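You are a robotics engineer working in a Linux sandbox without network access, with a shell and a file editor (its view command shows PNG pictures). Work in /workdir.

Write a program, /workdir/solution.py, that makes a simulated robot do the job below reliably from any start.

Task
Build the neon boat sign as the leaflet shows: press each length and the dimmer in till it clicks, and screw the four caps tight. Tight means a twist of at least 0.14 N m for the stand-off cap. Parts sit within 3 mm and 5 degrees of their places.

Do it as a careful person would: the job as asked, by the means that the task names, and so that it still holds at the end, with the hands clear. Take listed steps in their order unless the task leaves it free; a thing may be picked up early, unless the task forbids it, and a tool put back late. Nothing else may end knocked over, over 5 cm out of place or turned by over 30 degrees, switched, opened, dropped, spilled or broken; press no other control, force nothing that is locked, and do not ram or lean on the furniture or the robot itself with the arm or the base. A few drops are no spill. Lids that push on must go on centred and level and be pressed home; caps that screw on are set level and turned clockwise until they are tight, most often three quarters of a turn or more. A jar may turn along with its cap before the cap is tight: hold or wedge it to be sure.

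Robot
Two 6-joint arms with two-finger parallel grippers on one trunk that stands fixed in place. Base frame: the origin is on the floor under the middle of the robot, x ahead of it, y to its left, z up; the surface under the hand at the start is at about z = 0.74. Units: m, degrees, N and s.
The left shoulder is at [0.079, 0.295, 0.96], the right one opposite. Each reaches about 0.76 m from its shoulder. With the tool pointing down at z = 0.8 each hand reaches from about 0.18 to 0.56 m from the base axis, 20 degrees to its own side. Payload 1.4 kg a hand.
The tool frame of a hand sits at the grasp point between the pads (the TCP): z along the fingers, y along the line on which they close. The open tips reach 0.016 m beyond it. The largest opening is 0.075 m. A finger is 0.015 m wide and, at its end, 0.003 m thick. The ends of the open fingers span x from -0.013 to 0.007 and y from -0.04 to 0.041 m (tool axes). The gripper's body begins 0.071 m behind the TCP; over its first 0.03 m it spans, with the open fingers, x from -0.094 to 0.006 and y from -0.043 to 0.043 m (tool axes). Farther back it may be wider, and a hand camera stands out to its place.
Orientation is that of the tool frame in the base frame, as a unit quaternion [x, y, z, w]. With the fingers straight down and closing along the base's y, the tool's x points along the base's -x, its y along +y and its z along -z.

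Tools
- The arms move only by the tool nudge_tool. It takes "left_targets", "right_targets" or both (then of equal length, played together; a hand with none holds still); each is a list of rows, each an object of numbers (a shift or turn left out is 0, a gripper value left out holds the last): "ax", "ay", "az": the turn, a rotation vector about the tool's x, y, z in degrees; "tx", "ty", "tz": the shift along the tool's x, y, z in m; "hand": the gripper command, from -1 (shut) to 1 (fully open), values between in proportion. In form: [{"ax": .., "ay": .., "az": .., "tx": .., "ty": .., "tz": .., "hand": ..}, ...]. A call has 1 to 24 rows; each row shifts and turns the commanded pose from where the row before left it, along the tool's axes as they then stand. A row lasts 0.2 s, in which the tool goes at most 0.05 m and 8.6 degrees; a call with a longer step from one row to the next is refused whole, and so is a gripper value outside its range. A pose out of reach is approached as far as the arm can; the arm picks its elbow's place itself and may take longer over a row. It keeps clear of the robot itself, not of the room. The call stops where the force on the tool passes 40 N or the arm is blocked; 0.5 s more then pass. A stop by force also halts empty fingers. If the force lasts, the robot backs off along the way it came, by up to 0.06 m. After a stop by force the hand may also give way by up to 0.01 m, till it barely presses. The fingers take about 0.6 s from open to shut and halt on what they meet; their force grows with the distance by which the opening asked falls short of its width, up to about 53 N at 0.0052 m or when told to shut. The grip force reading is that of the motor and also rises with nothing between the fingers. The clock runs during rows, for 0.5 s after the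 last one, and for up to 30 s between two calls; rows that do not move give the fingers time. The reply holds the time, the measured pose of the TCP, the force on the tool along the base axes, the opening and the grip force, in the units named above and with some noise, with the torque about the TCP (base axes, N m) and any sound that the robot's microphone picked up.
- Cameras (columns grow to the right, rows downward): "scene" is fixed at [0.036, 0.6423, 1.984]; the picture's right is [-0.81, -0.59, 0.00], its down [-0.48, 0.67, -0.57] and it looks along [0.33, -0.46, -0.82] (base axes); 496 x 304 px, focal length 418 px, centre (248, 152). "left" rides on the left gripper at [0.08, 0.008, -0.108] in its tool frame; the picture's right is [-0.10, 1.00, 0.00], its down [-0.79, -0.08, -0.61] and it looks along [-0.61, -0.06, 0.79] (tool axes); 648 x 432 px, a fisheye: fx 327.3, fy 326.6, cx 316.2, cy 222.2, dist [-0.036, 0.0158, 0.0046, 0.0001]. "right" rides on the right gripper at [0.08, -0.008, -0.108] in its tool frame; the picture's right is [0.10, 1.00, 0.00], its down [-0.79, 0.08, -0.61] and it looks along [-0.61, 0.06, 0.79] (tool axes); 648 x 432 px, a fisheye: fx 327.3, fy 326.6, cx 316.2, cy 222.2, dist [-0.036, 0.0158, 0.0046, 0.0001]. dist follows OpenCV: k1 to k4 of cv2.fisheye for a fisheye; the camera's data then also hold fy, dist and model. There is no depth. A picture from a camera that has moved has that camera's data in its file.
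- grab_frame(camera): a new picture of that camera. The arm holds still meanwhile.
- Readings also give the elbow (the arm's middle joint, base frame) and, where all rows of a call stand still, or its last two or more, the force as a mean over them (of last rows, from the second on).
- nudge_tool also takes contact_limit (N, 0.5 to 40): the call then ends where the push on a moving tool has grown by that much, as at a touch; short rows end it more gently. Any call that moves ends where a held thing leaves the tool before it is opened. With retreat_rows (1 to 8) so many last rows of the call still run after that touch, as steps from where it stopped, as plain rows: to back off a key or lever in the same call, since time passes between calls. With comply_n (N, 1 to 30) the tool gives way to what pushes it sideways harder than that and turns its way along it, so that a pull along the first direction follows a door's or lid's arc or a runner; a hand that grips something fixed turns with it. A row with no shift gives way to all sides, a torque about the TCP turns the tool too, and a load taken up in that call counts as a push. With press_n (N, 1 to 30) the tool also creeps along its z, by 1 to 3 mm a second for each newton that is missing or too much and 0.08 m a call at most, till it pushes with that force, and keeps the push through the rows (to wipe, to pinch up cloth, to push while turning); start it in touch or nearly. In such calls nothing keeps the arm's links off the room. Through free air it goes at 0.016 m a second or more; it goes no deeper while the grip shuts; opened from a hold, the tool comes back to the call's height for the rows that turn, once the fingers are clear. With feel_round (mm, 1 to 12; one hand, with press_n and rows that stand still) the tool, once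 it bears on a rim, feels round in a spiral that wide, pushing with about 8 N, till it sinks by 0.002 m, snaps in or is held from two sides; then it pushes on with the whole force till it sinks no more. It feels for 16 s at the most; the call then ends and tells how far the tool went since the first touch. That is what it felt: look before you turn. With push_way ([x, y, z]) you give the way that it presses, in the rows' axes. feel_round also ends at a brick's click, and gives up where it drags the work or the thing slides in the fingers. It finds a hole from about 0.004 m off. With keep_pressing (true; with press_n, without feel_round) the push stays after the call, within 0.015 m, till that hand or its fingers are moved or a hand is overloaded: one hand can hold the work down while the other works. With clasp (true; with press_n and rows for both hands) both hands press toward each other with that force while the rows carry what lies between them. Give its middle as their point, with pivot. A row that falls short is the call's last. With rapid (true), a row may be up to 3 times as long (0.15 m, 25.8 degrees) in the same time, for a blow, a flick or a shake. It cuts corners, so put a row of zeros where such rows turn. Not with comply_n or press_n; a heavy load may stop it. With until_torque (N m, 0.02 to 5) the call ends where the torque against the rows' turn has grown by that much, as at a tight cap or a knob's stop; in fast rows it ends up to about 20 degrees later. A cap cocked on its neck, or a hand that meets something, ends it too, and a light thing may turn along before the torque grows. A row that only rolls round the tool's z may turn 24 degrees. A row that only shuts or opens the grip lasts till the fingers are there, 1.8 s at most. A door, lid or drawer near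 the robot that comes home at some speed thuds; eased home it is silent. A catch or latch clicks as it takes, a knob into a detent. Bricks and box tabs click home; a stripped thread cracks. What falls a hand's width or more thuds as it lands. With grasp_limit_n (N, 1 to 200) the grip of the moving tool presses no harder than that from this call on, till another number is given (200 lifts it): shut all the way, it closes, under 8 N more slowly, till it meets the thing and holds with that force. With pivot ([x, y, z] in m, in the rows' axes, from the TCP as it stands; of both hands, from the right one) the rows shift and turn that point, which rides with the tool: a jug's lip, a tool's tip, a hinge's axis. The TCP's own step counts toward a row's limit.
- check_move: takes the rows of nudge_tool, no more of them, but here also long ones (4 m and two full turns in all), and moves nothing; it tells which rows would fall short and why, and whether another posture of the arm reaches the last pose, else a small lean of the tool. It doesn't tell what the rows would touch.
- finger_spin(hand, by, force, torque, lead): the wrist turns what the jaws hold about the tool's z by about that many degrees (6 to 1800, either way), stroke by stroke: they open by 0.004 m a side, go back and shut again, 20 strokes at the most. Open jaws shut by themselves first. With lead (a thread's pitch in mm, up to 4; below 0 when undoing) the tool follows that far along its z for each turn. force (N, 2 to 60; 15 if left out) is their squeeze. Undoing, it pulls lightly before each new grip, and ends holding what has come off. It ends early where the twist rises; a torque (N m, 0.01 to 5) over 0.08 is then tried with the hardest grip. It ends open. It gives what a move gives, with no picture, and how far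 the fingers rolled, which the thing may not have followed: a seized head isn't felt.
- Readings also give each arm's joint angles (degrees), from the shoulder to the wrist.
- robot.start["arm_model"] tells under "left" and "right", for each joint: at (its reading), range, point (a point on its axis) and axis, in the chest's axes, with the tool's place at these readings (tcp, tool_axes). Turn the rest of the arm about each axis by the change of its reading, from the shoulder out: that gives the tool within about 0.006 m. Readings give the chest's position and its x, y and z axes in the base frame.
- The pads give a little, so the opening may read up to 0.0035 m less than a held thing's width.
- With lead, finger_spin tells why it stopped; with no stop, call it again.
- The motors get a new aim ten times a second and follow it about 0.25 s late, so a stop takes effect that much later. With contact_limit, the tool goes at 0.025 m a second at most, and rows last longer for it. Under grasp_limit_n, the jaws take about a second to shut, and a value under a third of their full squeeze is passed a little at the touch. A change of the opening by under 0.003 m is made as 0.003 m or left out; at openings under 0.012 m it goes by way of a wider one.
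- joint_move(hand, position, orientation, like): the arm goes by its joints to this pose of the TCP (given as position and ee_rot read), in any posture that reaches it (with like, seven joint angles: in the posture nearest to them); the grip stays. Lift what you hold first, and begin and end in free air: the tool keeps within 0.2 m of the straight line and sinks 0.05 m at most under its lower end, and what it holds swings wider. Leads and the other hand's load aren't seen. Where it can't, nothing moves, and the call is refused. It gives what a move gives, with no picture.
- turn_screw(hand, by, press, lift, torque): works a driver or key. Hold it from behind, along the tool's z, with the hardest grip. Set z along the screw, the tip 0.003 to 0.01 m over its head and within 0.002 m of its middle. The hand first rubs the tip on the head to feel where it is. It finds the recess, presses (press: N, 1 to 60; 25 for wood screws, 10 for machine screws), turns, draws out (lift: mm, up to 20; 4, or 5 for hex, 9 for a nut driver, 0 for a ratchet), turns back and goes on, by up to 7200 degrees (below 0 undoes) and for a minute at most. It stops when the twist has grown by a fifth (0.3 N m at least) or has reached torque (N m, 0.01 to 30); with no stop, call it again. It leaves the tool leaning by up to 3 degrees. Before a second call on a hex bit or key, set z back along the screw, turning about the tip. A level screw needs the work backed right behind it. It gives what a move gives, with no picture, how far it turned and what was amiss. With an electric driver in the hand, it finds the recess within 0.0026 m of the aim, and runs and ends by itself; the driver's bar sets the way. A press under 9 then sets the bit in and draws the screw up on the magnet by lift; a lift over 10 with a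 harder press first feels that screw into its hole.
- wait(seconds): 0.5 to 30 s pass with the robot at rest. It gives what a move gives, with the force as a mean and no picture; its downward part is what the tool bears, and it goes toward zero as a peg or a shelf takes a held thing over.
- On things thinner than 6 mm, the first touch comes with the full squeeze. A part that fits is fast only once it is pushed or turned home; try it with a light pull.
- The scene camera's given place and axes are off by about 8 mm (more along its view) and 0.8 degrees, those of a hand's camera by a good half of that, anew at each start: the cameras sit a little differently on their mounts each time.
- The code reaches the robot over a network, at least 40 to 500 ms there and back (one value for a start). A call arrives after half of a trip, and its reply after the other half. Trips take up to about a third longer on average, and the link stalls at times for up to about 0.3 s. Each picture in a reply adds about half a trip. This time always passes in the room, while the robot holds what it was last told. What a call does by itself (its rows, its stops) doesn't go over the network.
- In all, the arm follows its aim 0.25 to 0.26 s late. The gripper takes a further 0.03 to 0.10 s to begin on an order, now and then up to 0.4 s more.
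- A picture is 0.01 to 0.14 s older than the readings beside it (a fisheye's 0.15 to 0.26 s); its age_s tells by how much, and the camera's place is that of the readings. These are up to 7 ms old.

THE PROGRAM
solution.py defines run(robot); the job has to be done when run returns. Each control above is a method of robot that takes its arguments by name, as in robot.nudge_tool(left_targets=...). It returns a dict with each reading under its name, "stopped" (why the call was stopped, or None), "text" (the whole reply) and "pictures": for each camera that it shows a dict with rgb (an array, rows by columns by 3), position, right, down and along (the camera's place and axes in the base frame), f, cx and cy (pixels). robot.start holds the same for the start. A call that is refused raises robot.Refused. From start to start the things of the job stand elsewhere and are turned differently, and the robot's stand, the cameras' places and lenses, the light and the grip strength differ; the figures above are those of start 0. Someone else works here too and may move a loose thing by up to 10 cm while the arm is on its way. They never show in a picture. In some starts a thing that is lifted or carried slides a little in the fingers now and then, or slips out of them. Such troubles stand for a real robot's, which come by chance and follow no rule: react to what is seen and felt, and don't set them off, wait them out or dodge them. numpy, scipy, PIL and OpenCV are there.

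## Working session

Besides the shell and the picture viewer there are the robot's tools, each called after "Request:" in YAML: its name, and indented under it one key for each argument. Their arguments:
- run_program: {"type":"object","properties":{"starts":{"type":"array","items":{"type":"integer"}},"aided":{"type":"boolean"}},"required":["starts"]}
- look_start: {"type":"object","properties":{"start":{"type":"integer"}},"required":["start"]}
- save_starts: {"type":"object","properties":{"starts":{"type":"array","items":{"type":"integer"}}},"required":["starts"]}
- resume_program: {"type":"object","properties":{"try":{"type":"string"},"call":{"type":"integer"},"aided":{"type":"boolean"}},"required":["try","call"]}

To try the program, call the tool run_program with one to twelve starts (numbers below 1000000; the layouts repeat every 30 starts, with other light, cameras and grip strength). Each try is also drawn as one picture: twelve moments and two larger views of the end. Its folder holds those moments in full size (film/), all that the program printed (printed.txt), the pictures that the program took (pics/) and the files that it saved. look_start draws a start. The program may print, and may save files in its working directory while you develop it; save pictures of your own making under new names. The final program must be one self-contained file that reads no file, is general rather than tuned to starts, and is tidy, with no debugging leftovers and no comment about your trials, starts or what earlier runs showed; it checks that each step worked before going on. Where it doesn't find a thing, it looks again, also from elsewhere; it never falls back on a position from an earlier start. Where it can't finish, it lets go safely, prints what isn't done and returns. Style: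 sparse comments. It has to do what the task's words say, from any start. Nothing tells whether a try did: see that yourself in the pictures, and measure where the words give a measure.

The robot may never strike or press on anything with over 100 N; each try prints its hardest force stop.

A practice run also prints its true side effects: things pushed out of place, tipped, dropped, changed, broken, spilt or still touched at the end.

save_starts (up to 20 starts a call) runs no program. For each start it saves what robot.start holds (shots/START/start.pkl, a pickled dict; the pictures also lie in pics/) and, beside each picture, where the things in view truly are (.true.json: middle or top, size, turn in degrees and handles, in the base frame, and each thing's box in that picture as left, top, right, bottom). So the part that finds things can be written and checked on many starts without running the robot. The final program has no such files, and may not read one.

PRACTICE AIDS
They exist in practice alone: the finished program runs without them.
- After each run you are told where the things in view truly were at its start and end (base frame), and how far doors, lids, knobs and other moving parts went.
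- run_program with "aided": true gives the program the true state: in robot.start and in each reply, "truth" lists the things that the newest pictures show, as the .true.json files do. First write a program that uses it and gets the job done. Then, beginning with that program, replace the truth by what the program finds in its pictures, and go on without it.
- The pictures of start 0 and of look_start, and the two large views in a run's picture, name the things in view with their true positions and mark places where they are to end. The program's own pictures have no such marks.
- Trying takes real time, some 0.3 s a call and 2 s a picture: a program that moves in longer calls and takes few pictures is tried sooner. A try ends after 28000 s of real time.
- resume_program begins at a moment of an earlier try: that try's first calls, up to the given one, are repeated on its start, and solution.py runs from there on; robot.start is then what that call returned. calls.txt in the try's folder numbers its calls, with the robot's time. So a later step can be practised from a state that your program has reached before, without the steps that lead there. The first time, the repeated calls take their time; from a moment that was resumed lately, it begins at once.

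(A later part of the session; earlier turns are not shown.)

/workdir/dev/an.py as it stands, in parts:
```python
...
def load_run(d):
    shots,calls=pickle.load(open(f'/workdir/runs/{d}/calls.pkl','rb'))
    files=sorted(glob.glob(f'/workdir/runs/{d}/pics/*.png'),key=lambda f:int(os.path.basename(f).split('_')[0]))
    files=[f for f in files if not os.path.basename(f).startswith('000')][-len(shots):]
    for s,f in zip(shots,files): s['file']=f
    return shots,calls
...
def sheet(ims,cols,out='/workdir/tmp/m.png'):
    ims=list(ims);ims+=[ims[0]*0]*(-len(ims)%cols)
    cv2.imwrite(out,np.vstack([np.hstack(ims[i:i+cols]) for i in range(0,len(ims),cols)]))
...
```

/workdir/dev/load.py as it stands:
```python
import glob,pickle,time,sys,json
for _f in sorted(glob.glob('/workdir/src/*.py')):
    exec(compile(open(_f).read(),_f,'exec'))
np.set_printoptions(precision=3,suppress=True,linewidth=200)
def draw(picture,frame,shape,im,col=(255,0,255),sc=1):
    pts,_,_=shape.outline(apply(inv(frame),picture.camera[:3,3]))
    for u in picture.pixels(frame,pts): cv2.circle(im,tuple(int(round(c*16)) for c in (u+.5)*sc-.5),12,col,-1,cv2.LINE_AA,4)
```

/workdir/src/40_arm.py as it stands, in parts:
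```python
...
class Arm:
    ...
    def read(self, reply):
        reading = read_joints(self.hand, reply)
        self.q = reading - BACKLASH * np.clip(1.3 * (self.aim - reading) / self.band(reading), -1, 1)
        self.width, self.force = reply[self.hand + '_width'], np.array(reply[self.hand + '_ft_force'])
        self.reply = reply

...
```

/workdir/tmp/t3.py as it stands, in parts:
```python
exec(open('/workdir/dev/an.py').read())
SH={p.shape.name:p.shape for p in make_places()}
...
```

View /workdir/tmp/m.png

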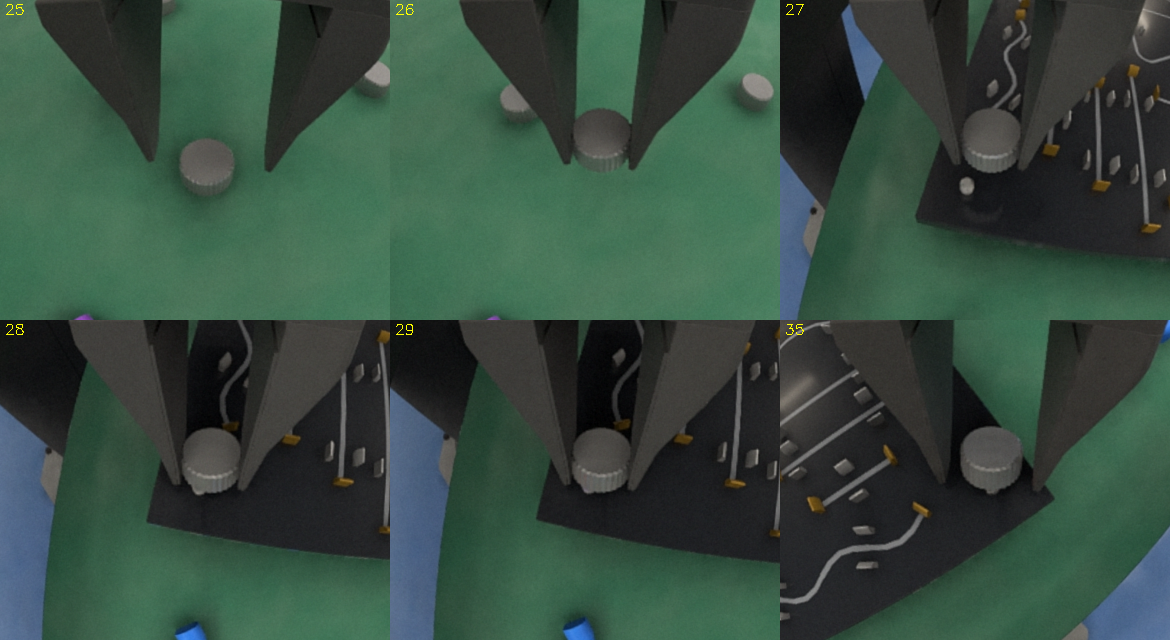

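```bash
cd /workdir; sed -n '/MOVE cap/,$p' runs/017_start6/log.txt | grep -v "^  board" | sed 's/(\[0.45[0-9]*, [-0-9.]*, 0.758\], -[89][09].0, 0, {[^}]*})//' | cut -c1-240 | sed -n 1,62p
```

```text
MOVE cap right cost 1.3 seat None from [ 0.4  -0.21  0.74] to [-0.16 -0.12] hold [-3.99 -0.85 19.56] tilt 24 t 83.7 call 52
  ways [np.float64(37.8)]
  spot 24 cap 40 0.83 sd 2.3 [ 0.18 -1.61 -0.74  0.03 -0.    0.  ]
  close 32 0.67 [-0.76  0.98 -0.09 -0.   -0.04 -0.  ] open 0.046 z -0.8
  grip miss [ 1.65  0.92  0.29 -0.3  -0.2   0.36]
  hold 26 w 23.7 18 0.67 0.67 doubt 151 145 [-0.59  0.19 -0.53  0.1  -1.09  0.04]
  stroke 127.5 tilt 23
  hold 27 w 23.7 19 0.76 0.84 doubt 103 68 [-0.58  0.09 -0.54  0.15 -1.18  0.03]
  hold 28 w 23.7 12 0.46 0.48 doubt 228 210 [-0.93 -0.09 -1.4   0.15 -0.5   0.02]
  hover miss [0.82 0.28 2.48 1.89 1.57 0.32] worst 0.9
  hold 29 w 23.7 13 0.50 0.50 doubt 211 209 [-0.92  0.02 -1.34  0.09 -0.54  0.01]
  off [ 0.1   0.1   0.21  0.21 -0.03 -0.03] F [ -9.4 -12.    1.8] []
checkpoint cap69 call 69 t 117.5
   set 29 at [-0.17 -0.16 -0.03] yaw -0.5 lead [-0.18  1.73  0.52 -0.13 -0.84  0.55] lagz -0.85 F [ -9.4 -12.    1.8] M [0.27, -0.28, 0.06] w 23.7 [] t 117.5
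   grip 20 29 at [-0.05 -0.28 -0.17] yaw -0.4 lead [-0.1  -0.33  0.14 -0.25  0.09 -0.01] lagz -0.07 F [-2.7 -3.6 -2. ] M [0.18, -0.12, 0.05] w 23.7 [] t 118.9
   turn 0 30 at [-0.    0.22 -0.26] yaw -127.2 lead [ 0.57  1.96 -0.15 -0.03 -1.    1.11] lagz -0.64 F [ -5.1 -13.1   1.9] M [0.07, 0.02, 0.1] w 23.7 [] t 127.0
   open 31 at [-0.62 -0.5  -0.45] yaw -127.2 lead [-0.01 -0.26 -0.05 -0.08  0.12 -0.01] lagz 0.03 F [-0.9 -3.6 -0.5] M [-0.01, 0.05, 0.0] w 35.8 [] t 128.5
   back 32 at [-0.48  0.84  1.83] yaw 0.1 lead [-0.53 -2.58  0.35  0.9   0.75 -0.99] lagz 0.53 F [-0.6 -0.7 -3.2] M [0.07, -0.1, -0.06] w 35.8 [] t 136.8
   grip 20 32 at [ 0.02 -0.2   2.15] yaw 0.2 lead [-0.06 -0.5   0.57 -0.33  0.02  0.03] lagz -0.07 F [ -8.8 -13.2   0.3] M [0.2, -0.16, -0.01] w 24.0 [] t 138.7
   turn 1 33 at [0.   0.76 1.97] yaw -127.2 lead [ 0.6   1.8   0.16 -0.25 -1.17  1.11] lagz -0.65 F [ -5.2 -12.6   2.3] M [0.11, 0.05, 0.12] w 23.7 [] t 147.6
   open 34 at [-1.18  0.32  1.9 ] yaw -127.4 lead [ 0.03 -0.17 -0.19 -0.09  0.1  -0.11] lagz 0.16 F [-1.  -1.1 -1.4] M [0.0, -0.02, -0.02] w 35.8 [] t 149.1
   back 35 at [-0.22  1.73 -3.73] yaw -0.9 lead [-0.61  1.09  0.52  0.55  0.67  0.77] lagz -1.27 F [-5.6 -7.6  1. ] M [0.0, -0.12, 0.02] w 35.8 [] t 157.7
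   grip 20 35 at [-0.16  0.03 -3.79] yaw -1.0 lead [ 0.03 -0.42  0.29  0.01  0.02  0.  ] lagz 0.03 F [-5.1 -8.6 -0.1] M [0.17, -0.15, -0.04] w 24.3 [] t 159.5
   turn 2 36 at [-0.43  1.16 -4.09] yaw -127.2 lead [ 0.61  2.22 -0.72  0.36 -1.19  1.11] lagz -0.64 F [ -5.6 -13.6   1.9] M [0.25, 0.08, 0.12] w 24.3 [] t 167.8
   open 37 at [-3.81  2.04 -3.74] yaw -127.3 lead [-0.05 -0.2  -0.04 -0.74  0.58  0.01] lagz 0.06 F [-0.2  0.5  1.6] M [0.05, -0.02, -0.01] w 36.2 [] t 169.3
   back 38 at [ 0.64 -2.17  1.56] yaw 0.2 lead [-0.56 -2.95 -0.38  0.92  0.85 -0.8 ] lagz 0.36 F [ 0.2  0.7 -3.8] M [0.06, -0.11, -0.04] w 36.2 [] t 176.7
   grip 20 38 at [1.07 0.39 0.2 ] yaw 0.3 lead [-0.22 -0.28 -0.24 -0.2  -0.11 -0.06] lagz -0.17 F [-2.7 -5.3  0.6] M [0.1, -0.03, 0.01] w 24.3 [] t 178.9
   turn 3 39 at [ 0.19  0.98 -0.4 ] yaw -127.3 lead [ 0.56  2.04 -0.44  0.27 -1.15  0.97] lagz -0.55 F [ -5.6 -13.    1.7] M [0.08, -0.01, 0.07] w 24.3 [] t 187.7
   open 40 at [-0.14  0.83 -0.21] yaw -127.3 lead [-0.08 -0.19 -0.1  -0.09  0.14  0.02] lagz -0.07 F [0.4 1.4 1.2] M [-0.01, 0.01, -0.02] w 36.2 [] t 189.3
   back 41 at [-2.83  4.78 -3.6 ] yaw -0.4 lead [-0.55  1.58 -0.67  1.2   0.54  0.76] lagz -1.23 F [-8.2 -9.9  0.7] M [0.06, -0.13, 0.04] w 36.2 [] t 197.8
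   grip 20 41 at [-1.36  0.49 -3.04] yaw -0.3 lead [-0.03 -0.3   0.18  0.67  0.23  0.12] lagz -0.12 F [3.6 4.8 0.5] M [0.02, -0.05, 0.02] w 24.3 [] t 199.7
   turn 4 42 at [ 0.04  2.67 -3.95] yaw -127.2 lead [ 0.48  2.04 -0.47 -0.01 -1.24  0.98] lagz -0.65 F [ -6.  -13.    2.2] M [0.2, -0.03, 0.08] w 24.3 [] t 209.4
   open 43 at [ 2.77 -1.4   0.14] yaw -127.3 lead [-0.04 -0.29  0.91 -0.02  0.09 -0.09] lagz 0.05 F [ 0.4 -1.  -0.7] M [0.02, 0.0, 0.01] w 36.2 [] t 210.7
   back 44 at [ 0.3  -0.55  0.38] yaw 0.1 lead [-0.56  1.14 -0.05  0.57  1.08 -0.47] lagz -0.02 F [ -7.4 -10.2  -0.2] M [0.07, -0.1, -0.01] w 36.2 [] t 217.8
   grip 20 44 at [-0.54 -1.01  0.63] yaw -0.1 lead [ 0.06 -0.26  0.05 -0.16 -0.08 -0.07] lagz 0.12 F [4.4 7.1 1.8] M [-0.08, 0.11, -0.02] w 24.0 [] t 219.7
   turn 5 45 at [-0.37  0.9  -0.11] yaw -126.8 lead [ 0.58  2.74 -1.91  1.45 -1.15  1.5 ] lagz -1.04 F [-3.1 -8.6  1.8] M [-0.03, 0.11, 0.12] w 23.7 [] t 228.2
   open 46 at [-4.34  3.31 -3.95] yaw -126.9 lead [ 0.04 -0.19 -0.96  0.03  0.11  0.04] lagz 0.05 F [ 0.1  2.6 -0.2] M [-0.04, -0.06, 0.01] w 35.8 [] t 229.7
   back 47 at [-0.92 -0.36  1.52] yaw -0.0 lead [-0.51 -2.89 -0.65  1.09  1.27 -0.84] lagz 0.52 F [-0.5  1.2 -3.9] M [0.03, -0.12, -0.09] w 35.8 [] t 237.1
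   grip 20 47 at [-0.36 -0.4   1.32] yaw -0.0 lead [-0.11 -0.26 -0.04  0.06 -0.03 -0.04] lagz -0.07 F [0.1 0.4 0.4] M [0.02, -0.03, 0.06] w 24.0 [] t 238.9
   turn 6 48 at [-0.03  0.35  0.74] yaw -127.1 lead [ 0.56  2.14 -0.68  0.58 -1.05  1.2 ] lagz -0.75 F [-1.4 -6.5  4.3] M [0.17, 0.05, 0.11] w 23.7 [] t 246.8
   open 49 at [-2.21  0.51 -0.19] yaw -127.5 lead [ 0.07 -0.18 -0.36 -0.08  0.08 -0.19] lagz 0.27 F [ 2.5  4.6 -0.2] M [-0.07, -0.01, 0.03] w 35.8 [] t 248.3
   back 50 at [-1.56  4.32 -2.99] yaw -0.1 lead [-0.5  -2.08 -0.24 -0.97  0.84  0.66] lagz -0.89 F [ 4.2  6.1 -2.3] M [-0.13, -0.03, 0.04] w 35.8 [] t 256.9
   grip 20 50 at [-0.12  0.21 -2.96] yaw -0.1 lead [ 0.   -0.25 -0.05  0.86  0.1   0.15] lagz -0.13 F [2.9 5.1 0.9] M [-0.02, -0.01, 0.02] w 24.3 [] t 258.8
   turn 7 51 at [-0.41  0.86 -3.74] yaw -127.2 lead [ 0.58  2.48 -1.4   0.99 -1.09  1.12] lagz -0.67 F [ -5.3 -12.6   1.5] M [0.2, 0.05, 0.12] w 24.0 [] t 267.7
   open 52 at [-2.34  0.11 -3.75] yaw -127.5 lead [ 0.11 -0.03 -0.46  0.14  0.1  -0.08] lagz 0.21 F [ 5.3 12.5  2.4] M [-0.17, 0.05, -0.03] w 36.2 [] t 269.1
   back 53 at [ 0.88 -0.38  7.8 ] yaw -0.5 lead [-0.53  3.04 -1.81  1.15  1.17  0.66] lagz -1.00 F [-0.5  0.8  2.9] M [-0.08, -0.05, 0.04] w 36.2 [] t 278.0
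   grip 20 53 at [-1.08 -0.56  1.78] yaw -0.6 lead [ 0.05 -0.22 -1.36  1.21  0.17  0.04] lagz 0.05 F [ 5.4  9.4 -0.3] M [-0.12, -0.03, 0.02] w 24.3 [] t 279.9
  #140 nudge_tool: stopped in row 12 (right hand): the torque grew by the amount asked; the commanded pose is now the measured one
   STOP 54 at [-0.17  0.79  1.35] yaw -77.8 lead [0. 0. 0. 0. 0. 0.] lagz 0.00 F [-0.7  0.1 -0.1] M [-0.05, -0.01, -0.13] w 23.7 [] t 284.8
   open 55 at [-0.25  0.68  1.49] yaw -77.8 lead [-0.14 -0.2  -0.02 -0.09  0.07 -0.01] lagz -0.10 F [ 0.6  2.9 -0.1] M [-0.01, 0.01, -0.01] w 35.8 [] t 287.2
   back 56 at [-1.03  1.46 -0.39] yaw -0.1 lead [-0.54 -1.42  0.48 -1.18  1.19 -1.  ] lagz 0.62 F [6.1 9.3 0.2] M [-0.18, 0.03, -0.06] w 35.8 [] t 294.3
   grip 20 56 at [ 0.16  0.02 -1.07] yaw -0.0 lead [-0.12 -0.24 -0.17  0.49  0.08  0.05] lagz -0.16 F [ 2.6  2.6 -0.3] M [0.0, 0.03, -0.03] w 24.3 [] t 296.2
  #150 nudge_tool: stopped in row 4 (right hand): the torque grew by the amount asked; the commanded pose is now the measured one
   STOP 57 at [-0.81 -0.02 -1.04] yaw -18.2 lead [0. 0. 0. 0. 0. 0.] lagz 0.00 F [-3.8 -4.5  0.6] M [0.03, -0.01, -0.24] w 23.7 [] t 298.5
   open 58 at [-0.87 -0.   -0.97] yaw -18.3 lead [-0.04 -0.25  0.05 -0.17 -0.02  0.01] lagz -0.05 F [ 0.1 -0.6  0.3] M [-0.01, 0.02, 0.03] w 35.8 [] t 300.8
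   end 59 at [-1.55 -0.33 41.53] yaw -18.4 lead [ 0.1  -1.99 -1.87  1.78  0.03 -0.  ] lagz 0.16 F [-0.6 -1.  -3. ] M [0.09, -0.07, 0.0] w 35.8 [] t 305.3
checkpoint c158 call 158 t 305.3
MOVE cap right cost 1.1 seat None from [ 0.47 -0.23  0.74] to [ 0.16 -0.12] hold [-0.55  0.   18.5 ] tilt 0 t 305.3 call 158
  ways [np.float64(10.9)]
  spot 60 cap 46 0.96 sd 0.9 [-2.52 -1.68 -0.06  0.01  0.   -0.  ]
  close 36 0.75 [ 0.11  0.59 -0.08  0.02 -0.03 -0.  ] open 0.046 z -0.1
  grip miss [-0.41  0.65  0.8   0.32  0.36  0.81]
```

```bash
cd /workdir; cat > tmp/q.py <<'E'
exec(open('/workdir/dev/an.py').read())
shots,calls=load_run(sys.argv[1]);ims=[]
for n in map(int,sys.argv[2:]):
    im=cv2.imread(shots[n]['file'])[130:250,250:390][::-1,::-1];im=cv2.resize(im,None,fx=2,fy=2,interpolation=cv2.INTER_CUBIC);im=np.uint8((im/255.)**.7*255);cv2.putText(im,str(n),(4,14),0,.5,(0,255,255),1);ims.append(im)
sheet(ims,5)
E
cp tmp/q.py tmp/vz.py; python3 tmp/vz.py 017_start6 24 25 26 27 28 29 31 34 37 40 43 46 49 52 55 58 32 38 47 56; sed -n '/checkpoint c158/,$p' runs/017_start6/log.txt | grep -v "^  board" | sed 's/(\[0.45[0-9]*, [-0-9.]*, 0.758\], -[89][09].0, 0, {[^}]*})//' | cut -c1-200 | sed -n 7,50p
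```

```text
  hold 62 w 23.7 3 0.12 0.51 doubt 336 283 [ 0.32  0.02  0.18 -0.02  0.11  0.  ]
  SLID [-2.45  5.68 -8.33 17.11  6.91 -0.06]
  stroke 135.0 tilt 19
  hold 63 w 23.7 14 0.42 0.38 doubt 307 348 [-0.11  0.12 -0.14  0.22  0.29 -0.  ]
  BOARD SHIFTED
  hold 64 w 23.7 15 0.44 0.67 doubt 301 165 [-0.07 -0.17  0.08 -0.11  0.06  0.02]
  SLID [ -0.15   2.07  13.9    5.91 -26.14  -2.18]
  hover miss [ 1.88  0.81 -1.09 -0.39  1.99 -0.72] worst 1.5
  hold 65 w 23.7 13 0.52 0.52 doubt 198 195 [-0.54  0.35 -0.27 -0.42 -0.27  0.04]
  off [-3.13 -3.13  1.45  1.45 14.92 14.92] F [-5.8 -1.8  9.3] []
  hold 66 w 23.7 13 0.52 0.52 doubt 198 195 [-0.54  0.33 -0.27 -0.4  -0.27  0.03]
  hover miss [ 0.1  -0.57 -1.21 -0.84  1.22 -0.64] worst 0.7
  hold 67 w 23.7 13 0.50 0.48 doubt 219 211 [-0.52  0.37 -0.33 -0.36 -0.26  0.01]
  off [-5.41 -5.41  3.08  3.08 13.93 13.93] F [-8.4  0.  15.3] []
checkpoint cap179 call 179 t 337.8
   set 67 at [ 5.41 -3.08 13.93] yaw 1.7 lead [-1.23  3.71  0.17 -0.33  1.64 -0.28] lagz -0.96 F [-8.4  0.  15.3] M [0.16, 0.24, -0.12] w 23.7 [] t 337.8
   grip 20 67 at [ 5.79 -3.47 14.88] yaw 1.8 lead [-0.15 -0.17  0.   -0.19  0.18  0.02] lagz -0.14 F [-0.9  2.3  1. ] M [0.05, 0.04, -0.01] w 24.0 [] t 339.2
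   turn 0 68 at [-8.8  -3.85  9.02] yaw -134.7 lead [ 0.06 -1.6   0.32 -0.42  2.77  1.25] lagz -2.29 F [ 8.2  1.3 -2.9] M [-0.11, 0.08, 0.09] w 24.0 [] t 349.3
   open 69 at [-11.52  -1.75  10.54] yaw -134.5 lead [ 0.12 -0.16 -0.16 -0.73  0.33  0.16] lagz -0.16 F [ 3.2  1.8 -0.6] M [-0.09, 0.1, 0.01] w 35.8 [] t 350.8
   back 70 at [ 8.94 -6.2  10.  ] yaw 1.0 lead [-1.6   2.66  0.48  2.51  2.41  0.89] lagz -2.37 F [-4.3  2.4  8.3] M [0.07, 0.08, 0.0] w 35.8 [] t 359.8
   grip 20 70 at [7.76 0.92 7.4 ] yaw 1.0 lead [-0.38 -0.14 -0.4  -1.19 -1.17 -0.41] lagz -0.09 F [-0.4  0.5 -0.1] M [0.0, 0.14, -0.03] w 0.0 [] t 362.9
   turn 1 71 at [-1.5   1.34  3.16] yaw -135.1 lead [-0.59 -1.98  0.57 -1.4   1.19  0.82] lagz -1.83 F [ 7.   3.2 -2.5] M [-0.1, 0.1, 0.07] w 0.0 [] t 371.0
   open 72 at [-14.35  10.44  10.6 ] yaw -134.5 lead [ 0.77 -0.13 -0.19 -3.33  1.76  0.68] lagz -0.67 F [-1.5 -2.4  0.7] M [-0.08, 0.02, 0.01] w 35.8 [] t 372.5
  ADRIFT [-0.46 -1.11  0.22 -2.48 -5.34 -1.23]
   back 73 at [ -5.04 -16.01  16.16] yaw 0.2 lead [ 0.79 -0.35  0.4   3.43  8.1   1.4 ] lagz 0.08 F [ 5.1 -1.3  0. ] M [0.02, -0.27, -0.01] w 35.5 [] t 384.1
   grip 20 73 at [ -6.31 -17.25  17.04] yaw -0.2 lead [ 0.19 -0.19  0.02 -0.16  0.25 -0.19] lagz 0.38 F [-1.4 -2.  -0.6] M [0.05, -0.04, -0.02] w 0.0 [] t 387.2
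   turn 2 74 at [ 0.25  1.21 12.53] yaw -134.9 lead [-0.87 -2.06  0.77 -1.45  1.21  0.69] lagz -2.01 F [ 6.8  3.3 -2.4] M [-0.11, 0.11, 0.1] w 0.0 [] t 396.1
   open 75 at [ 0.    1.41 12.22] yaw -135.1 lead [ 0.04 -0.19 -0.25  0.02 -0.13  0.01] lagz 0.10 F [ 0.2 -1.1 -1.3] M [0.02, 0.02, 0.0] w 35.8 [] t 397.6
   back 76 at [ 9.93 -4.91  9.97] yaw 0.9 lead [-1.81  2.73  0.77  2.29  2.18  0.76] lagz -2.51 F [-4.1  1.7  9.4] M [0.08, 0.11, -0.03] w 35.8 [] t 406.5
   grip 20 76 at [10.62 -4.85 10.02] yaw 0.8 lead [-0.08 -0.23  0.07 -0.26 -0.13 -0.2 ] lagz 0.09 F [-0.5  0.4 -0.6] M [-0.04, 0.04, -0.01] w 0.0 [] t 409.4
   turn 3 77 at [-1.14  0.44  5.99] yaw -134.8 lead [-0.76 -2.1   0.96 -1.63  1.45  0.84] lagz -2.14 F [ 6.7  2.9 -2.1] M [-0.03, 0.12, 0.05] w 0.0 [] t 418.6
   open 78 at [-14.15   8.76  13.03] yaw -134.1 lead [ 0.76 -0.22 -0.08 -3.25  1.88  0.67] lagz -0.73 F [-0.8 -2.9  1.6] M [0.01, 0.04, -0.02] w 35.8 [] t 420.1
  ADRIFT [-0.18 -0.83 -0.54 -1.3  -4.9  -0.96]
   back 79 at [ -1.87 -15.3   16.25] yaw 0.4 lead [0.5  2.29 0.94 2.72 6.11 1.9 ] lagz -1.00 F [ 1.6 -4.2  6.4] M [0.02, -0.08, 0.06] w 35.5 [] t 431.2
   grip 20 79 at [ -3.45 -17.16  17.55] yaw 0.1 lead [ 0.17 -0.25  0.04 -0.08  0.57 -0.1 ] lagz 0.31 F [ 0.1  0.1 -1.8] M [-0.01, -0.08, 0.01] w 0.0 [] t 434.2
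   turn 4 80 at [-0.32  0.32 12.87] yaw -135.0 lead [-0.74 -2.15  0.92 -1.42  1.2   0.78] lagz -1.95 F [ 6.8  3.  -3. ] M [-0.09, 0.08, 0.09] w 0.0 [] t 443.1
   open 81 at [-0.78  0.11 12.82] yaw -135.2 lead [ 0.09 -0.25 -0.09 -0.09 -0.08  0.01] lagz 0.12 F [ 1.9  0.8 -1.2] M [-0.01, 0.01, 0.0] w 35.8 [] t 444.6
   end 82 at [ 3.71 -6.65 52.73] yaw -134.9 lead [ 0.77 -2.12 -0.7   1.7   0.26 -0.65] lagz 1.24 F [ 1.4  0.  -3. ] M [0.01, -0.11, -0.07] w 35.8 [] t 449.0
INSPECT [[114 112 156  90  91  20  97 167  90  96  57  38  26  19  30 144  96 144  96]
 [  0   0   0   0   5   0   0   0   0   0   0   1  17   5   7  57  16 144  44]]
```

View /workdir/tmp/m.png

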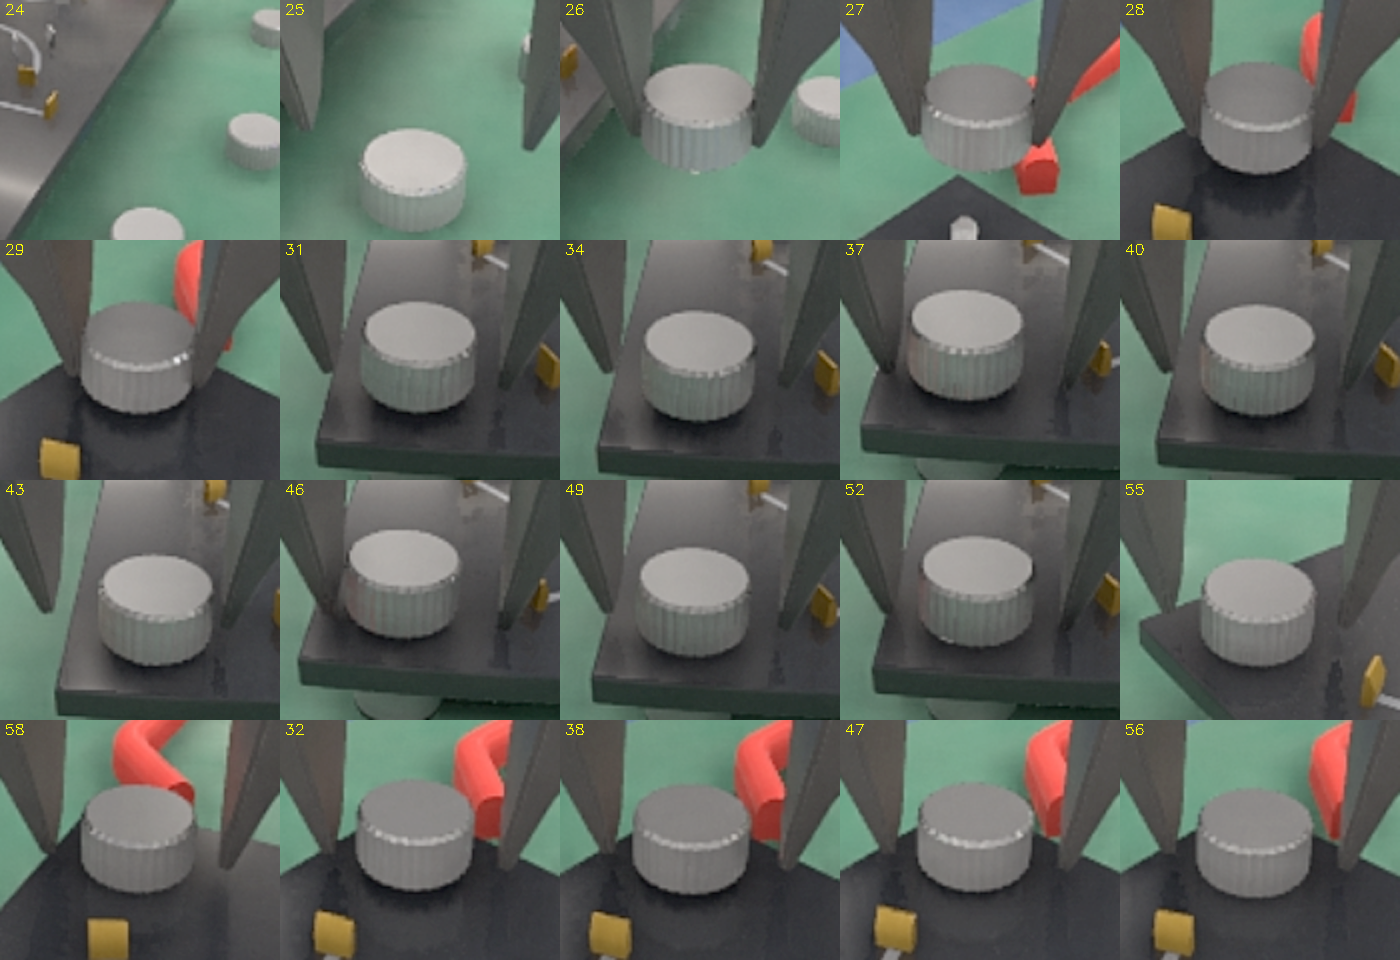

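```bash
cd /workdir; ls; wc -l src/*.py; cat src/10_geom.py src/20_shapes.py
```

```text
dev
pics
runs
shots
solution.py
src
start0
tmp
   166 src/10_geom.py
   152 src/20_shapes.py
   423 src/30_vision.py
   288 src/40_arm.py
   155 src/50_bench.py
   251 src/60_plan.py
   134 src/70_hands.py
   320 src/80_work.py
     6 src/85_caps.py
   139 src/90_job.py
  2034 total
"""Builds the neon boat sign with two arms, working from the hand cameras."""
import contextlib
import functools
import itertools

import cv2
import numpy as np
from scipy.spatial.transform import Rotation

TABLE_Z = 0.74
BOARD_Z = 0.7665
UP = np.array([0.0, 0.0, 1.0])
DOWN = np.diag([-1.0, 1.0, -1.0])
SIDE = {'left': 1, 'right': -1}


class Trouble(Exception):
    """A step did not work out; it may be tried again."""


# ---------------------------------------------------------------- geometry

def pose(rot=None, pos=(0.0, 0.0, 0.0)):
    rot, pos = np.eye(3) if rot is None else np.asarray(rot), np.asarray(pos, float)
    out = np.zeros(np.broadcast_shapes(rot.shape[:-2], pos.shape[:-1]) + (4, 4))
    out[..., :3, :3], out[..., :3, 3], out[..., 3, 3] = rot, pos, 1
    return out


def turn(axis, degrees):
    a = np.radians(degrees)
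    i, j = (axis + 1) % 3, (axis + 2) % 3
    out = np.zeros(np.shape(a) + (3, 3))
    out[..., axis, axis] = 1
    out[..., i, i] = out[..., j, j] = np.cos(a)
    out[..., j, i], out[..., i, j] = np.sin(a), -np.sin(a)
    return out


def inv(m):
    rot = np.swapaxes(m[..., :3, :3], -1, -2)
    return pose(rot, -(rot @ m[..., :3, 3:])[..., 0])


def apply(m, points):
    points = np.asarray(points, float)
    if m.ndim == 2:
        return points @ m[:3, :3].T + m[:3, 3]
    return points @ np.swapaxes(m[..., :3, :3], -1, -2) + m[..., None, :3, 3]


def twist(x):
    return pose(Rotation.from_rotvec(x[3:]).as_matrix(), x[:3])


def untwist(m):
    return np.concatenate([m[..., :3, 3], Rotation.from_matrix(m[..., :3, :3]).as_rotvec()], -1)


def shifted(m, offset):
    out = np.array(m)
    out[..., :3, 3] += offset
    return out


def flat_pose(x, y, z, yaw):
    return pose(turn(2, yaw), np.stack(np.broadcast_arrays(x, y, z), -1))


def yaw_of(m):
    return np.degrees(np.arctan2(m[..., 1, 0], m[..., 0, 0]))


def unit(v):
    return v / np.maximum(np.linalg.norm(v, axis=-1, keepdims=True), 1e-12)


def norm(v):
    return np.linalg.norm(v, axis=-1)


def angle_between(a, b):
    return np.degrees(np.arccos(np.clip(np.sum(unit(a) * unit(b), -1), -1, 1)))


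def blend(a, b, count):
    """Poses on the straight way from a to b, without a."""
    t = np.arange(1, count + 1)[:, None] / count
    spin = untwist(inv(a) @ b)[3:]
    return pose(a[:3, :3] @ Rotation.from_rotvec(spin * t).as_matrix(), a[:3, 3] + t * (b[:3, 3] - a[:3, 3]))


def grid(*axes):
    return np.stack(np.meshgrid(*axes, indexing='ij'), -1).reshape(-1, len(axes))


# ---------------------------------------------------------------- kinematics

JOINT_AXES = (2, 1, 1, 1, 2, 0)
LINKS = ((0.02, 0, 0), (0, 0, 0.264), (0.245, 0, 0.06), (0.0741, 0, 0), (0, 0, 0))
FLANGE = pose([[0, 0, 1], [0, 1, 0], [-1, 0, 0]], (0.1663, 0, -0.044))
LINK_MASSES = ((1, 1.47, (0, 0, 0.13)), (2, 0.98, (0.12, 0, 0.055)), (3, 0.47, (0.055, 0, 0.03)),
               (4, 0.4, (0, 0, 0)), (5, 0.75, (0.07, 0, -0.01)))


def arm_root(hand):
    return np.array([0.06, 0.3 * SIDE[hand], 0.96])


def link_frames(hand, q):
    frames = [pose(turn(2, q[..., 0]), arm_root(hand))]
    for j in range(1, 6):
        frames.append(frames[-1] @ pose(turn(JOINT_AXES[j], q[..., j]), LINKS[j - 1]))
    return frames


def forward(hand, q):
    return link_frames(hand, q)[-1] @ FLANGE


def inverse(hand, m):
    """Joint angles for tool poses; NaN where the arm is too short."""
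    rot = m[..., :3, :3]
    wrist = m[..., :3, 3] - 0.1663 * rot[..., 2] - 0.044 * rot[..., 0] - arm_root(hand)
    q1 = np.degrees(np.arctan2(wrist[..., 1], wrist[..., 0]))
    local = turn(2, -q1) @ rot
    q5 = np.degrees(np.arcsin(np.clip(local[..., 1, 2], -1, 1)))
    pitch = np.arctan2(-local[..., 2, 2], local[..., 0, 2])
    rest = turn(2, -q5) @ turn(1, -np.degrees(pitch)) @ local
    q6 = np.degrees(np.arctan2(rest[..., 2, 1], rest[..., 1, 1]))
    out = np.hypot(wrist[..., 0], wrist[..., 1]) - 0.02 - 0.0741 * np.cos(pitch)
    high = wrist[..., 2] + 0.0741 * np.sin(pitch)
    a, b, d = 0.264, np.hypot(0.245, 0.06), np.hypot(out, high)
    with np.errstate(invalid='ignore'):
        q2 = np.degrees(np.arctan2(out, high) - np.arccos((a * a + d * d - b * b) / (2 * a * d)))
        q3 = np.degrees(np.pi / 2 - np.arccos((a * a + b * b - d * d) / (2 * a * b)) + np.arctan2(0.06, 0.245))
    return np.stack([q1, q2, q3, np.degrees(pitch) - q2 - q3, q5, q6], -1)


def jacobian(hand, q, point=None):
    """Rows: shift of the point (m) and turn (rad) for one radian of each joint."""
    frames = link_frames(hand, q)
    point = (frames[-1] @ FLANGE)[..., :3, 3] if point is None else point
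    axes = [f[..., :3, a] for f, a in zip(frames, JOINT_AXES)]
    return np.stack([np.concatenate([np.cross(a, point - f[..., :3, 3]), a], -1) for a, f in zip(axes, frames)], -1)


def weight_torque(hand, q):
    frames = link_frames(hand, q)
    torque, mass, moment = np.zeros(np.shape(q)), 0.0, 0.0
    for j, m, centre in LINK_MASSES[::-1]:
        mass += m
        moment = moment + m * (frames[j][..., :3, :3] @ np.array(centre, float) + frames[j][..., :3, 3])
        lever, axis = moment - mass * frames[j][..., :3, 3], frames[j][..., :3, JOINT_AXES[j]]
        torque[..., j] = 9.81 * (lever[..., 0] * axis[..., 1] - lever[..., 1] * axis[..., 0])
    return torque


def read_joints(hand, reply):
    """Joint readings, sharpened by the finer reading of the tool's position."""
    j, side = reply[hand + '_joint angles'], SIDE[hand]
    q = np.array([-side * j[0], j[1], j[3] - 90, j[4], side * (j[5] - 90), -side * j[6]])
    jac = np.radians(jacobian(hand, q)[:3])
    miss = np.array(reply[hand + '_position']) - forward(hand, q)[:3, 3]
    return q + jac.T @ np.linalg.solve(jac @ jac.T + np.eye(3) * 0.002 ** 2, miss)

# ---------------------------------------------------------------- the kit (mm; board: x right, y up)

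MM = 0.001
BOARD_HALF = np.array([0.18, 0.135])
CLIP_HEIGHT, SEAT_HEIGHT = 0.0105, 0.002
D_SECTION = np.array([(-6, 4.5), (-6, 0), (-2, 0), (2, 0), (6, 0), (6, 4.5)]
                     + [(6 * np.cos(a), 9 + 6 * np.sin(a)) for a in np.linspace(0, np.pi, 9)]) * MM


def resample(line, step):
    run = np.concatenate([[0], np.cumsum(norm(np.diff(line, axis=0)))])
    at = np.linspace(0, run[-1], max(int(round(run[-1] / step)), 1) + 1)
    return np.stack([np.interp(at, run, column) for column in line.T], 1)


def filleted(corners, radius):
    corners = np.array(corners, float)
    out = [corners[0]]
    for a, b, c in zip(corners, corners[1:], corners[2:]):
        u, v = unit(a - b), unit(c - b)
        half = np.arccos(u @ v) / 2
        centre = b + unit(u + v) * radius / np.sin(half)
        spokes = [b + w * radius / np.tan(half) - centre for w in (u, v)]
        out += list(centre + radius * unit(np.linspace(*spokes, 16)))
    return np.array(out + [corners[-1]])


def tangents(line):
    return unit(np.gradient(line, axis=0))


def sweep(line, section):
    across = np.cross(UP, tangents(line))
    return line[:, None] + across[:, None] * section[:, :1] + UP * section[:, 1:]


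class Shape:
    """A solid made of rings, resting on z = 0, with the line along which it can be gripped."""

    def __init__(self, name, colour, rings, line, width, turns=(0,)):
        self.name, self.colour, self.rings, self.line, self.width, self.turns = name, colour, rings, line, width, turns
        self.points = rings.reshape(-1, 3)
        self.height, self.radius = self.points[:, 2].max(), norm(self.points[:, :2]).max()
        self.upright, self.on_side, self.core = self, None, rings[2:-2].mean(1)
        along, around = np.diff(rings, axis=0), np.roll(rings, -1, 1) - rings
        faces = unit(np.cross(around[:-1] + around[1:], along + np.roll(along, -1, 1)))
        edges = [(rings[:-1] + along / 2, along, faces, np.roll(faces, 1, 1))]
        for end, sign in ((0, -1), (-1, 1)):
            lid = np.broadcast_to(sign * unit(along[end].mean(0)), faces[end].shape)
            edges.append((rings[end] + around[end] / 2, around[end], faces[end], lid))
        self.edges = [np.concatenate([e[i].reshape(-1, 3) for e in edges]) for i in range(4)]
        self.end = np.repeat([0, 1, 2], [e[0].size // 3 for e in edges])

    def outline(self, eye):
        """Points of the silhouette seen from the eye, the outward directions there, and the end that each is on."""
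        at, along, first, second = self.edges
        rim = np.sum((eye - at) * first, 1) * np.sum((eye - at) * second, 1) < 0
        at, out = at[rim], unit(np.cross(along[rim], eye - at[rim]))
        out *= np.sign(np.sum(out * (first + second)[rim], 1, keepdims=True))
        core = self.core - eye
        free = np.all(norm(core) ** 2 - (unit(at + 0.0015 * out - eye) @ core.T) ** 2 > 0.006 ** 2, 1)
        return at[free], out[free], self.end[rim][free]

    def squashed(self, grasp, scale):
        """The shape as it looks when it gives between the pads."""
        rings = apply(grasp, apply(inv(grasp), self.rings) * (1, scale, 1))
        return Shape(self.name, self.colour, rings, self.line, self.width)


def make_length(name, colour, path, turns=(0,)):
    line = resample(np.c_[path, np.zeros(len(path))] * MM, 0.004)
    shape = Shape(name, colour, sweep(line, D_SECTION), line, 0.012, turns)
    if len(path) == 2:
        foot_to_the_left = pose(turn(0, 90), (0, 0.0075, 0.006))
        shape.on_side = Shape(name, colour, apply(foot_to_the_left, shape.rings), line, 0.015)
        shape.on_side.upright = shape
    return shape


def make_straight(name, colour, length):
    return make_length(name, colour, [(-length / 2, 0), (length / 2, 0)], (0, 180))


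def make_dimmer():
    line = np.linspace((-0.025, 0, 0), (0.025, 0, 0), 13)
    section = resample(np.array([(-13, 0), (13, 0), (13, 15), (-13, 15), (-13, 0)]) * MM, 0.0041)[:-1]
    return Shape('dimmer', 'grey', sweep(line, section), line, 0.026, (0, 180))


class Cap(Shape):
    def __init__(self):
        rim = turn(2, np.arange(0, 360, 7.5)) @ (0.0121, 0, 0)
        super().__init__('cap', 'steel', rim + np.linspace(0, 0.0125, 3)[:, None, None] * UP, np.zeros((1, 3)), 0.025)

    def outline(self, eye):
        """Only the light top has a clear edge."""
        rim = self.rings[-1]
        return rim, unit(np.cross(np.cross(UP, rim), eye - rim)), np.zeros(len(rim))

    def squashed(self, grasp, scale):
        return self


class Place:
    """Where a part belongs on the board, and the clips that take it."""

    def __init__(self, shape, x, y, clips=(), yaw=0):
        self.shape, self.seat = shape, flat_pose(x * MM, y * MM, SEAT_HEIGHT, yaw)
        self.clips, self.state, self.part = np.reshape(clips, (-1, 2)) * MM, 'empty', None


def make_places():
    """The leaflet's steps, in their order."""
    u, a = np.linspace(-58, 58, 117), np.linspace(0, np.pi, 90)
    wave = make_length('wave', 'blue', np.c_[u, 4.9 * np.sin(u * np.pi / 29)], (0, 180))
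    hull = make_length('hull', 'red', filleted([(-82, 15), (-56, -15), (56, -15), (82, 15)], 18))
    jib = make_length('jib', 'green', filleted([(28, 44), (-34, -44), (28, -44)], 9))
    mainsail = make_length('mainsail', 'pink', filleted([(-32, 49), (38, -49), (-32, -49)], 9))
    sun = make_length('sun', 'orange', np.c_[40 * np.cos(a), 40 * np.sin(a) - 20])
    gull = make_length('gull', 'white', filleted([(-24, 7.5), (0, -8), (24, 7.5)], 9))
    cap = Cap()
    return [Place(wave, -70, -108, [(-29, 0), (29, 0)]), Place(wave, 70, -108, [(-29, 0), (29, 0)]),
            Place(hull, -60, -59, [(-42, -15), (42, -15)]),
            Place(make_straight('deck line', 'white', 104), -60, -41, [(-34.5, 0), (34.5, 0)]),
            Place(make_straight('mast', 'white', 140), -60, 48, [(-49, 0), (30.5, 0)], 90),
            Place(make_straight('pennant', 'red', 36), -25, 113, [(0, 0)]),
            Place(jib, -114, 32, [(17.5, 28.5), (6, -44)]),
            Place(mainsail, -2, 37, [(-19.5, 31.5), (-7.5, -49)]),
            Place(make_straight('horizon', 'purple', 112), 108, -22, [(-28, 0), (28, 0)]),
            Place(sun, 108, 16, [(-30, 6.7), (30, 6.7)]),
            Place(make_straight('long gleam', 'yellow', 72), 108, -50, [(-24.5, 0), (24.5, 0)]),
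            Place(make_straight('short gleam', 'yellow', 40), 108, -78, [(0, 0)]),
            Place(gull, 52, 100.5, [(-14.6, 1), (14.6, 1)]), Place(gull, 112, 74.4, [(-14.6, 1), (14.6, 1)]),
            Place(make_dimmer(), -150, 58, [(0, 0)], 90)] + [Place(cap, x, y) for x, y in grid((160, -160), (-115, 115))]


# ---------------------------------------------------------------- the hand (tool frame)

MOUNT = {'left': pose(Rotation.from_matrix([[-0.0972, -0.7871, -0.6091], [0.9953, -0.0768, -0.0596],
                                            [0.0002, -0.6121, 0.7908]]).as_matrix(), (0.0798, 0.0079, -0.1073)),
         'right': pose(Rotation.from_matrix([[0.0978, -0.787, -0.6091], [0.9952, 0.0773, 0.06],
                                             [-0.0002, -0.6121, 0.7908]]).as_matrix(), (0.0799, -0.0079, -0.1073))}
FINGER_CORNERS = np.array([
    [(5.94, 0, 16), (6.41, 2.37, 16), (6.41, 7.23, -11.49), (6.51, 23.21, -50), (-4.49, -0.82, 16), (-46.71, 1.56, -31.18)],
    [(5.25, 0, 16), (6.62, 2.87, 16), (6.34, 7.87, -11.12), (6.62, 23.69, -50), (-4.43, -0.13, 16), (-46.81, 2.18, -31.08)]]) * MM
FINGER_RINGS = np.array([[(6.4, 0, z), (6.4, thick, z), (back, thick, z), (back, 0, z)] for z, thick, back in
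                         ((16, 2.7, -4.5), (-11.3, 7.6, -29), (-31, 15.6, -47), (-50, 23.5, -52), (-71, 24, -52))]) * MM
WIDE_OPEN = 0.075


def finger(points, side, opening):
    return (points + np.array([0, opening / 2, 0])) * np.array([1, side, 1])
```

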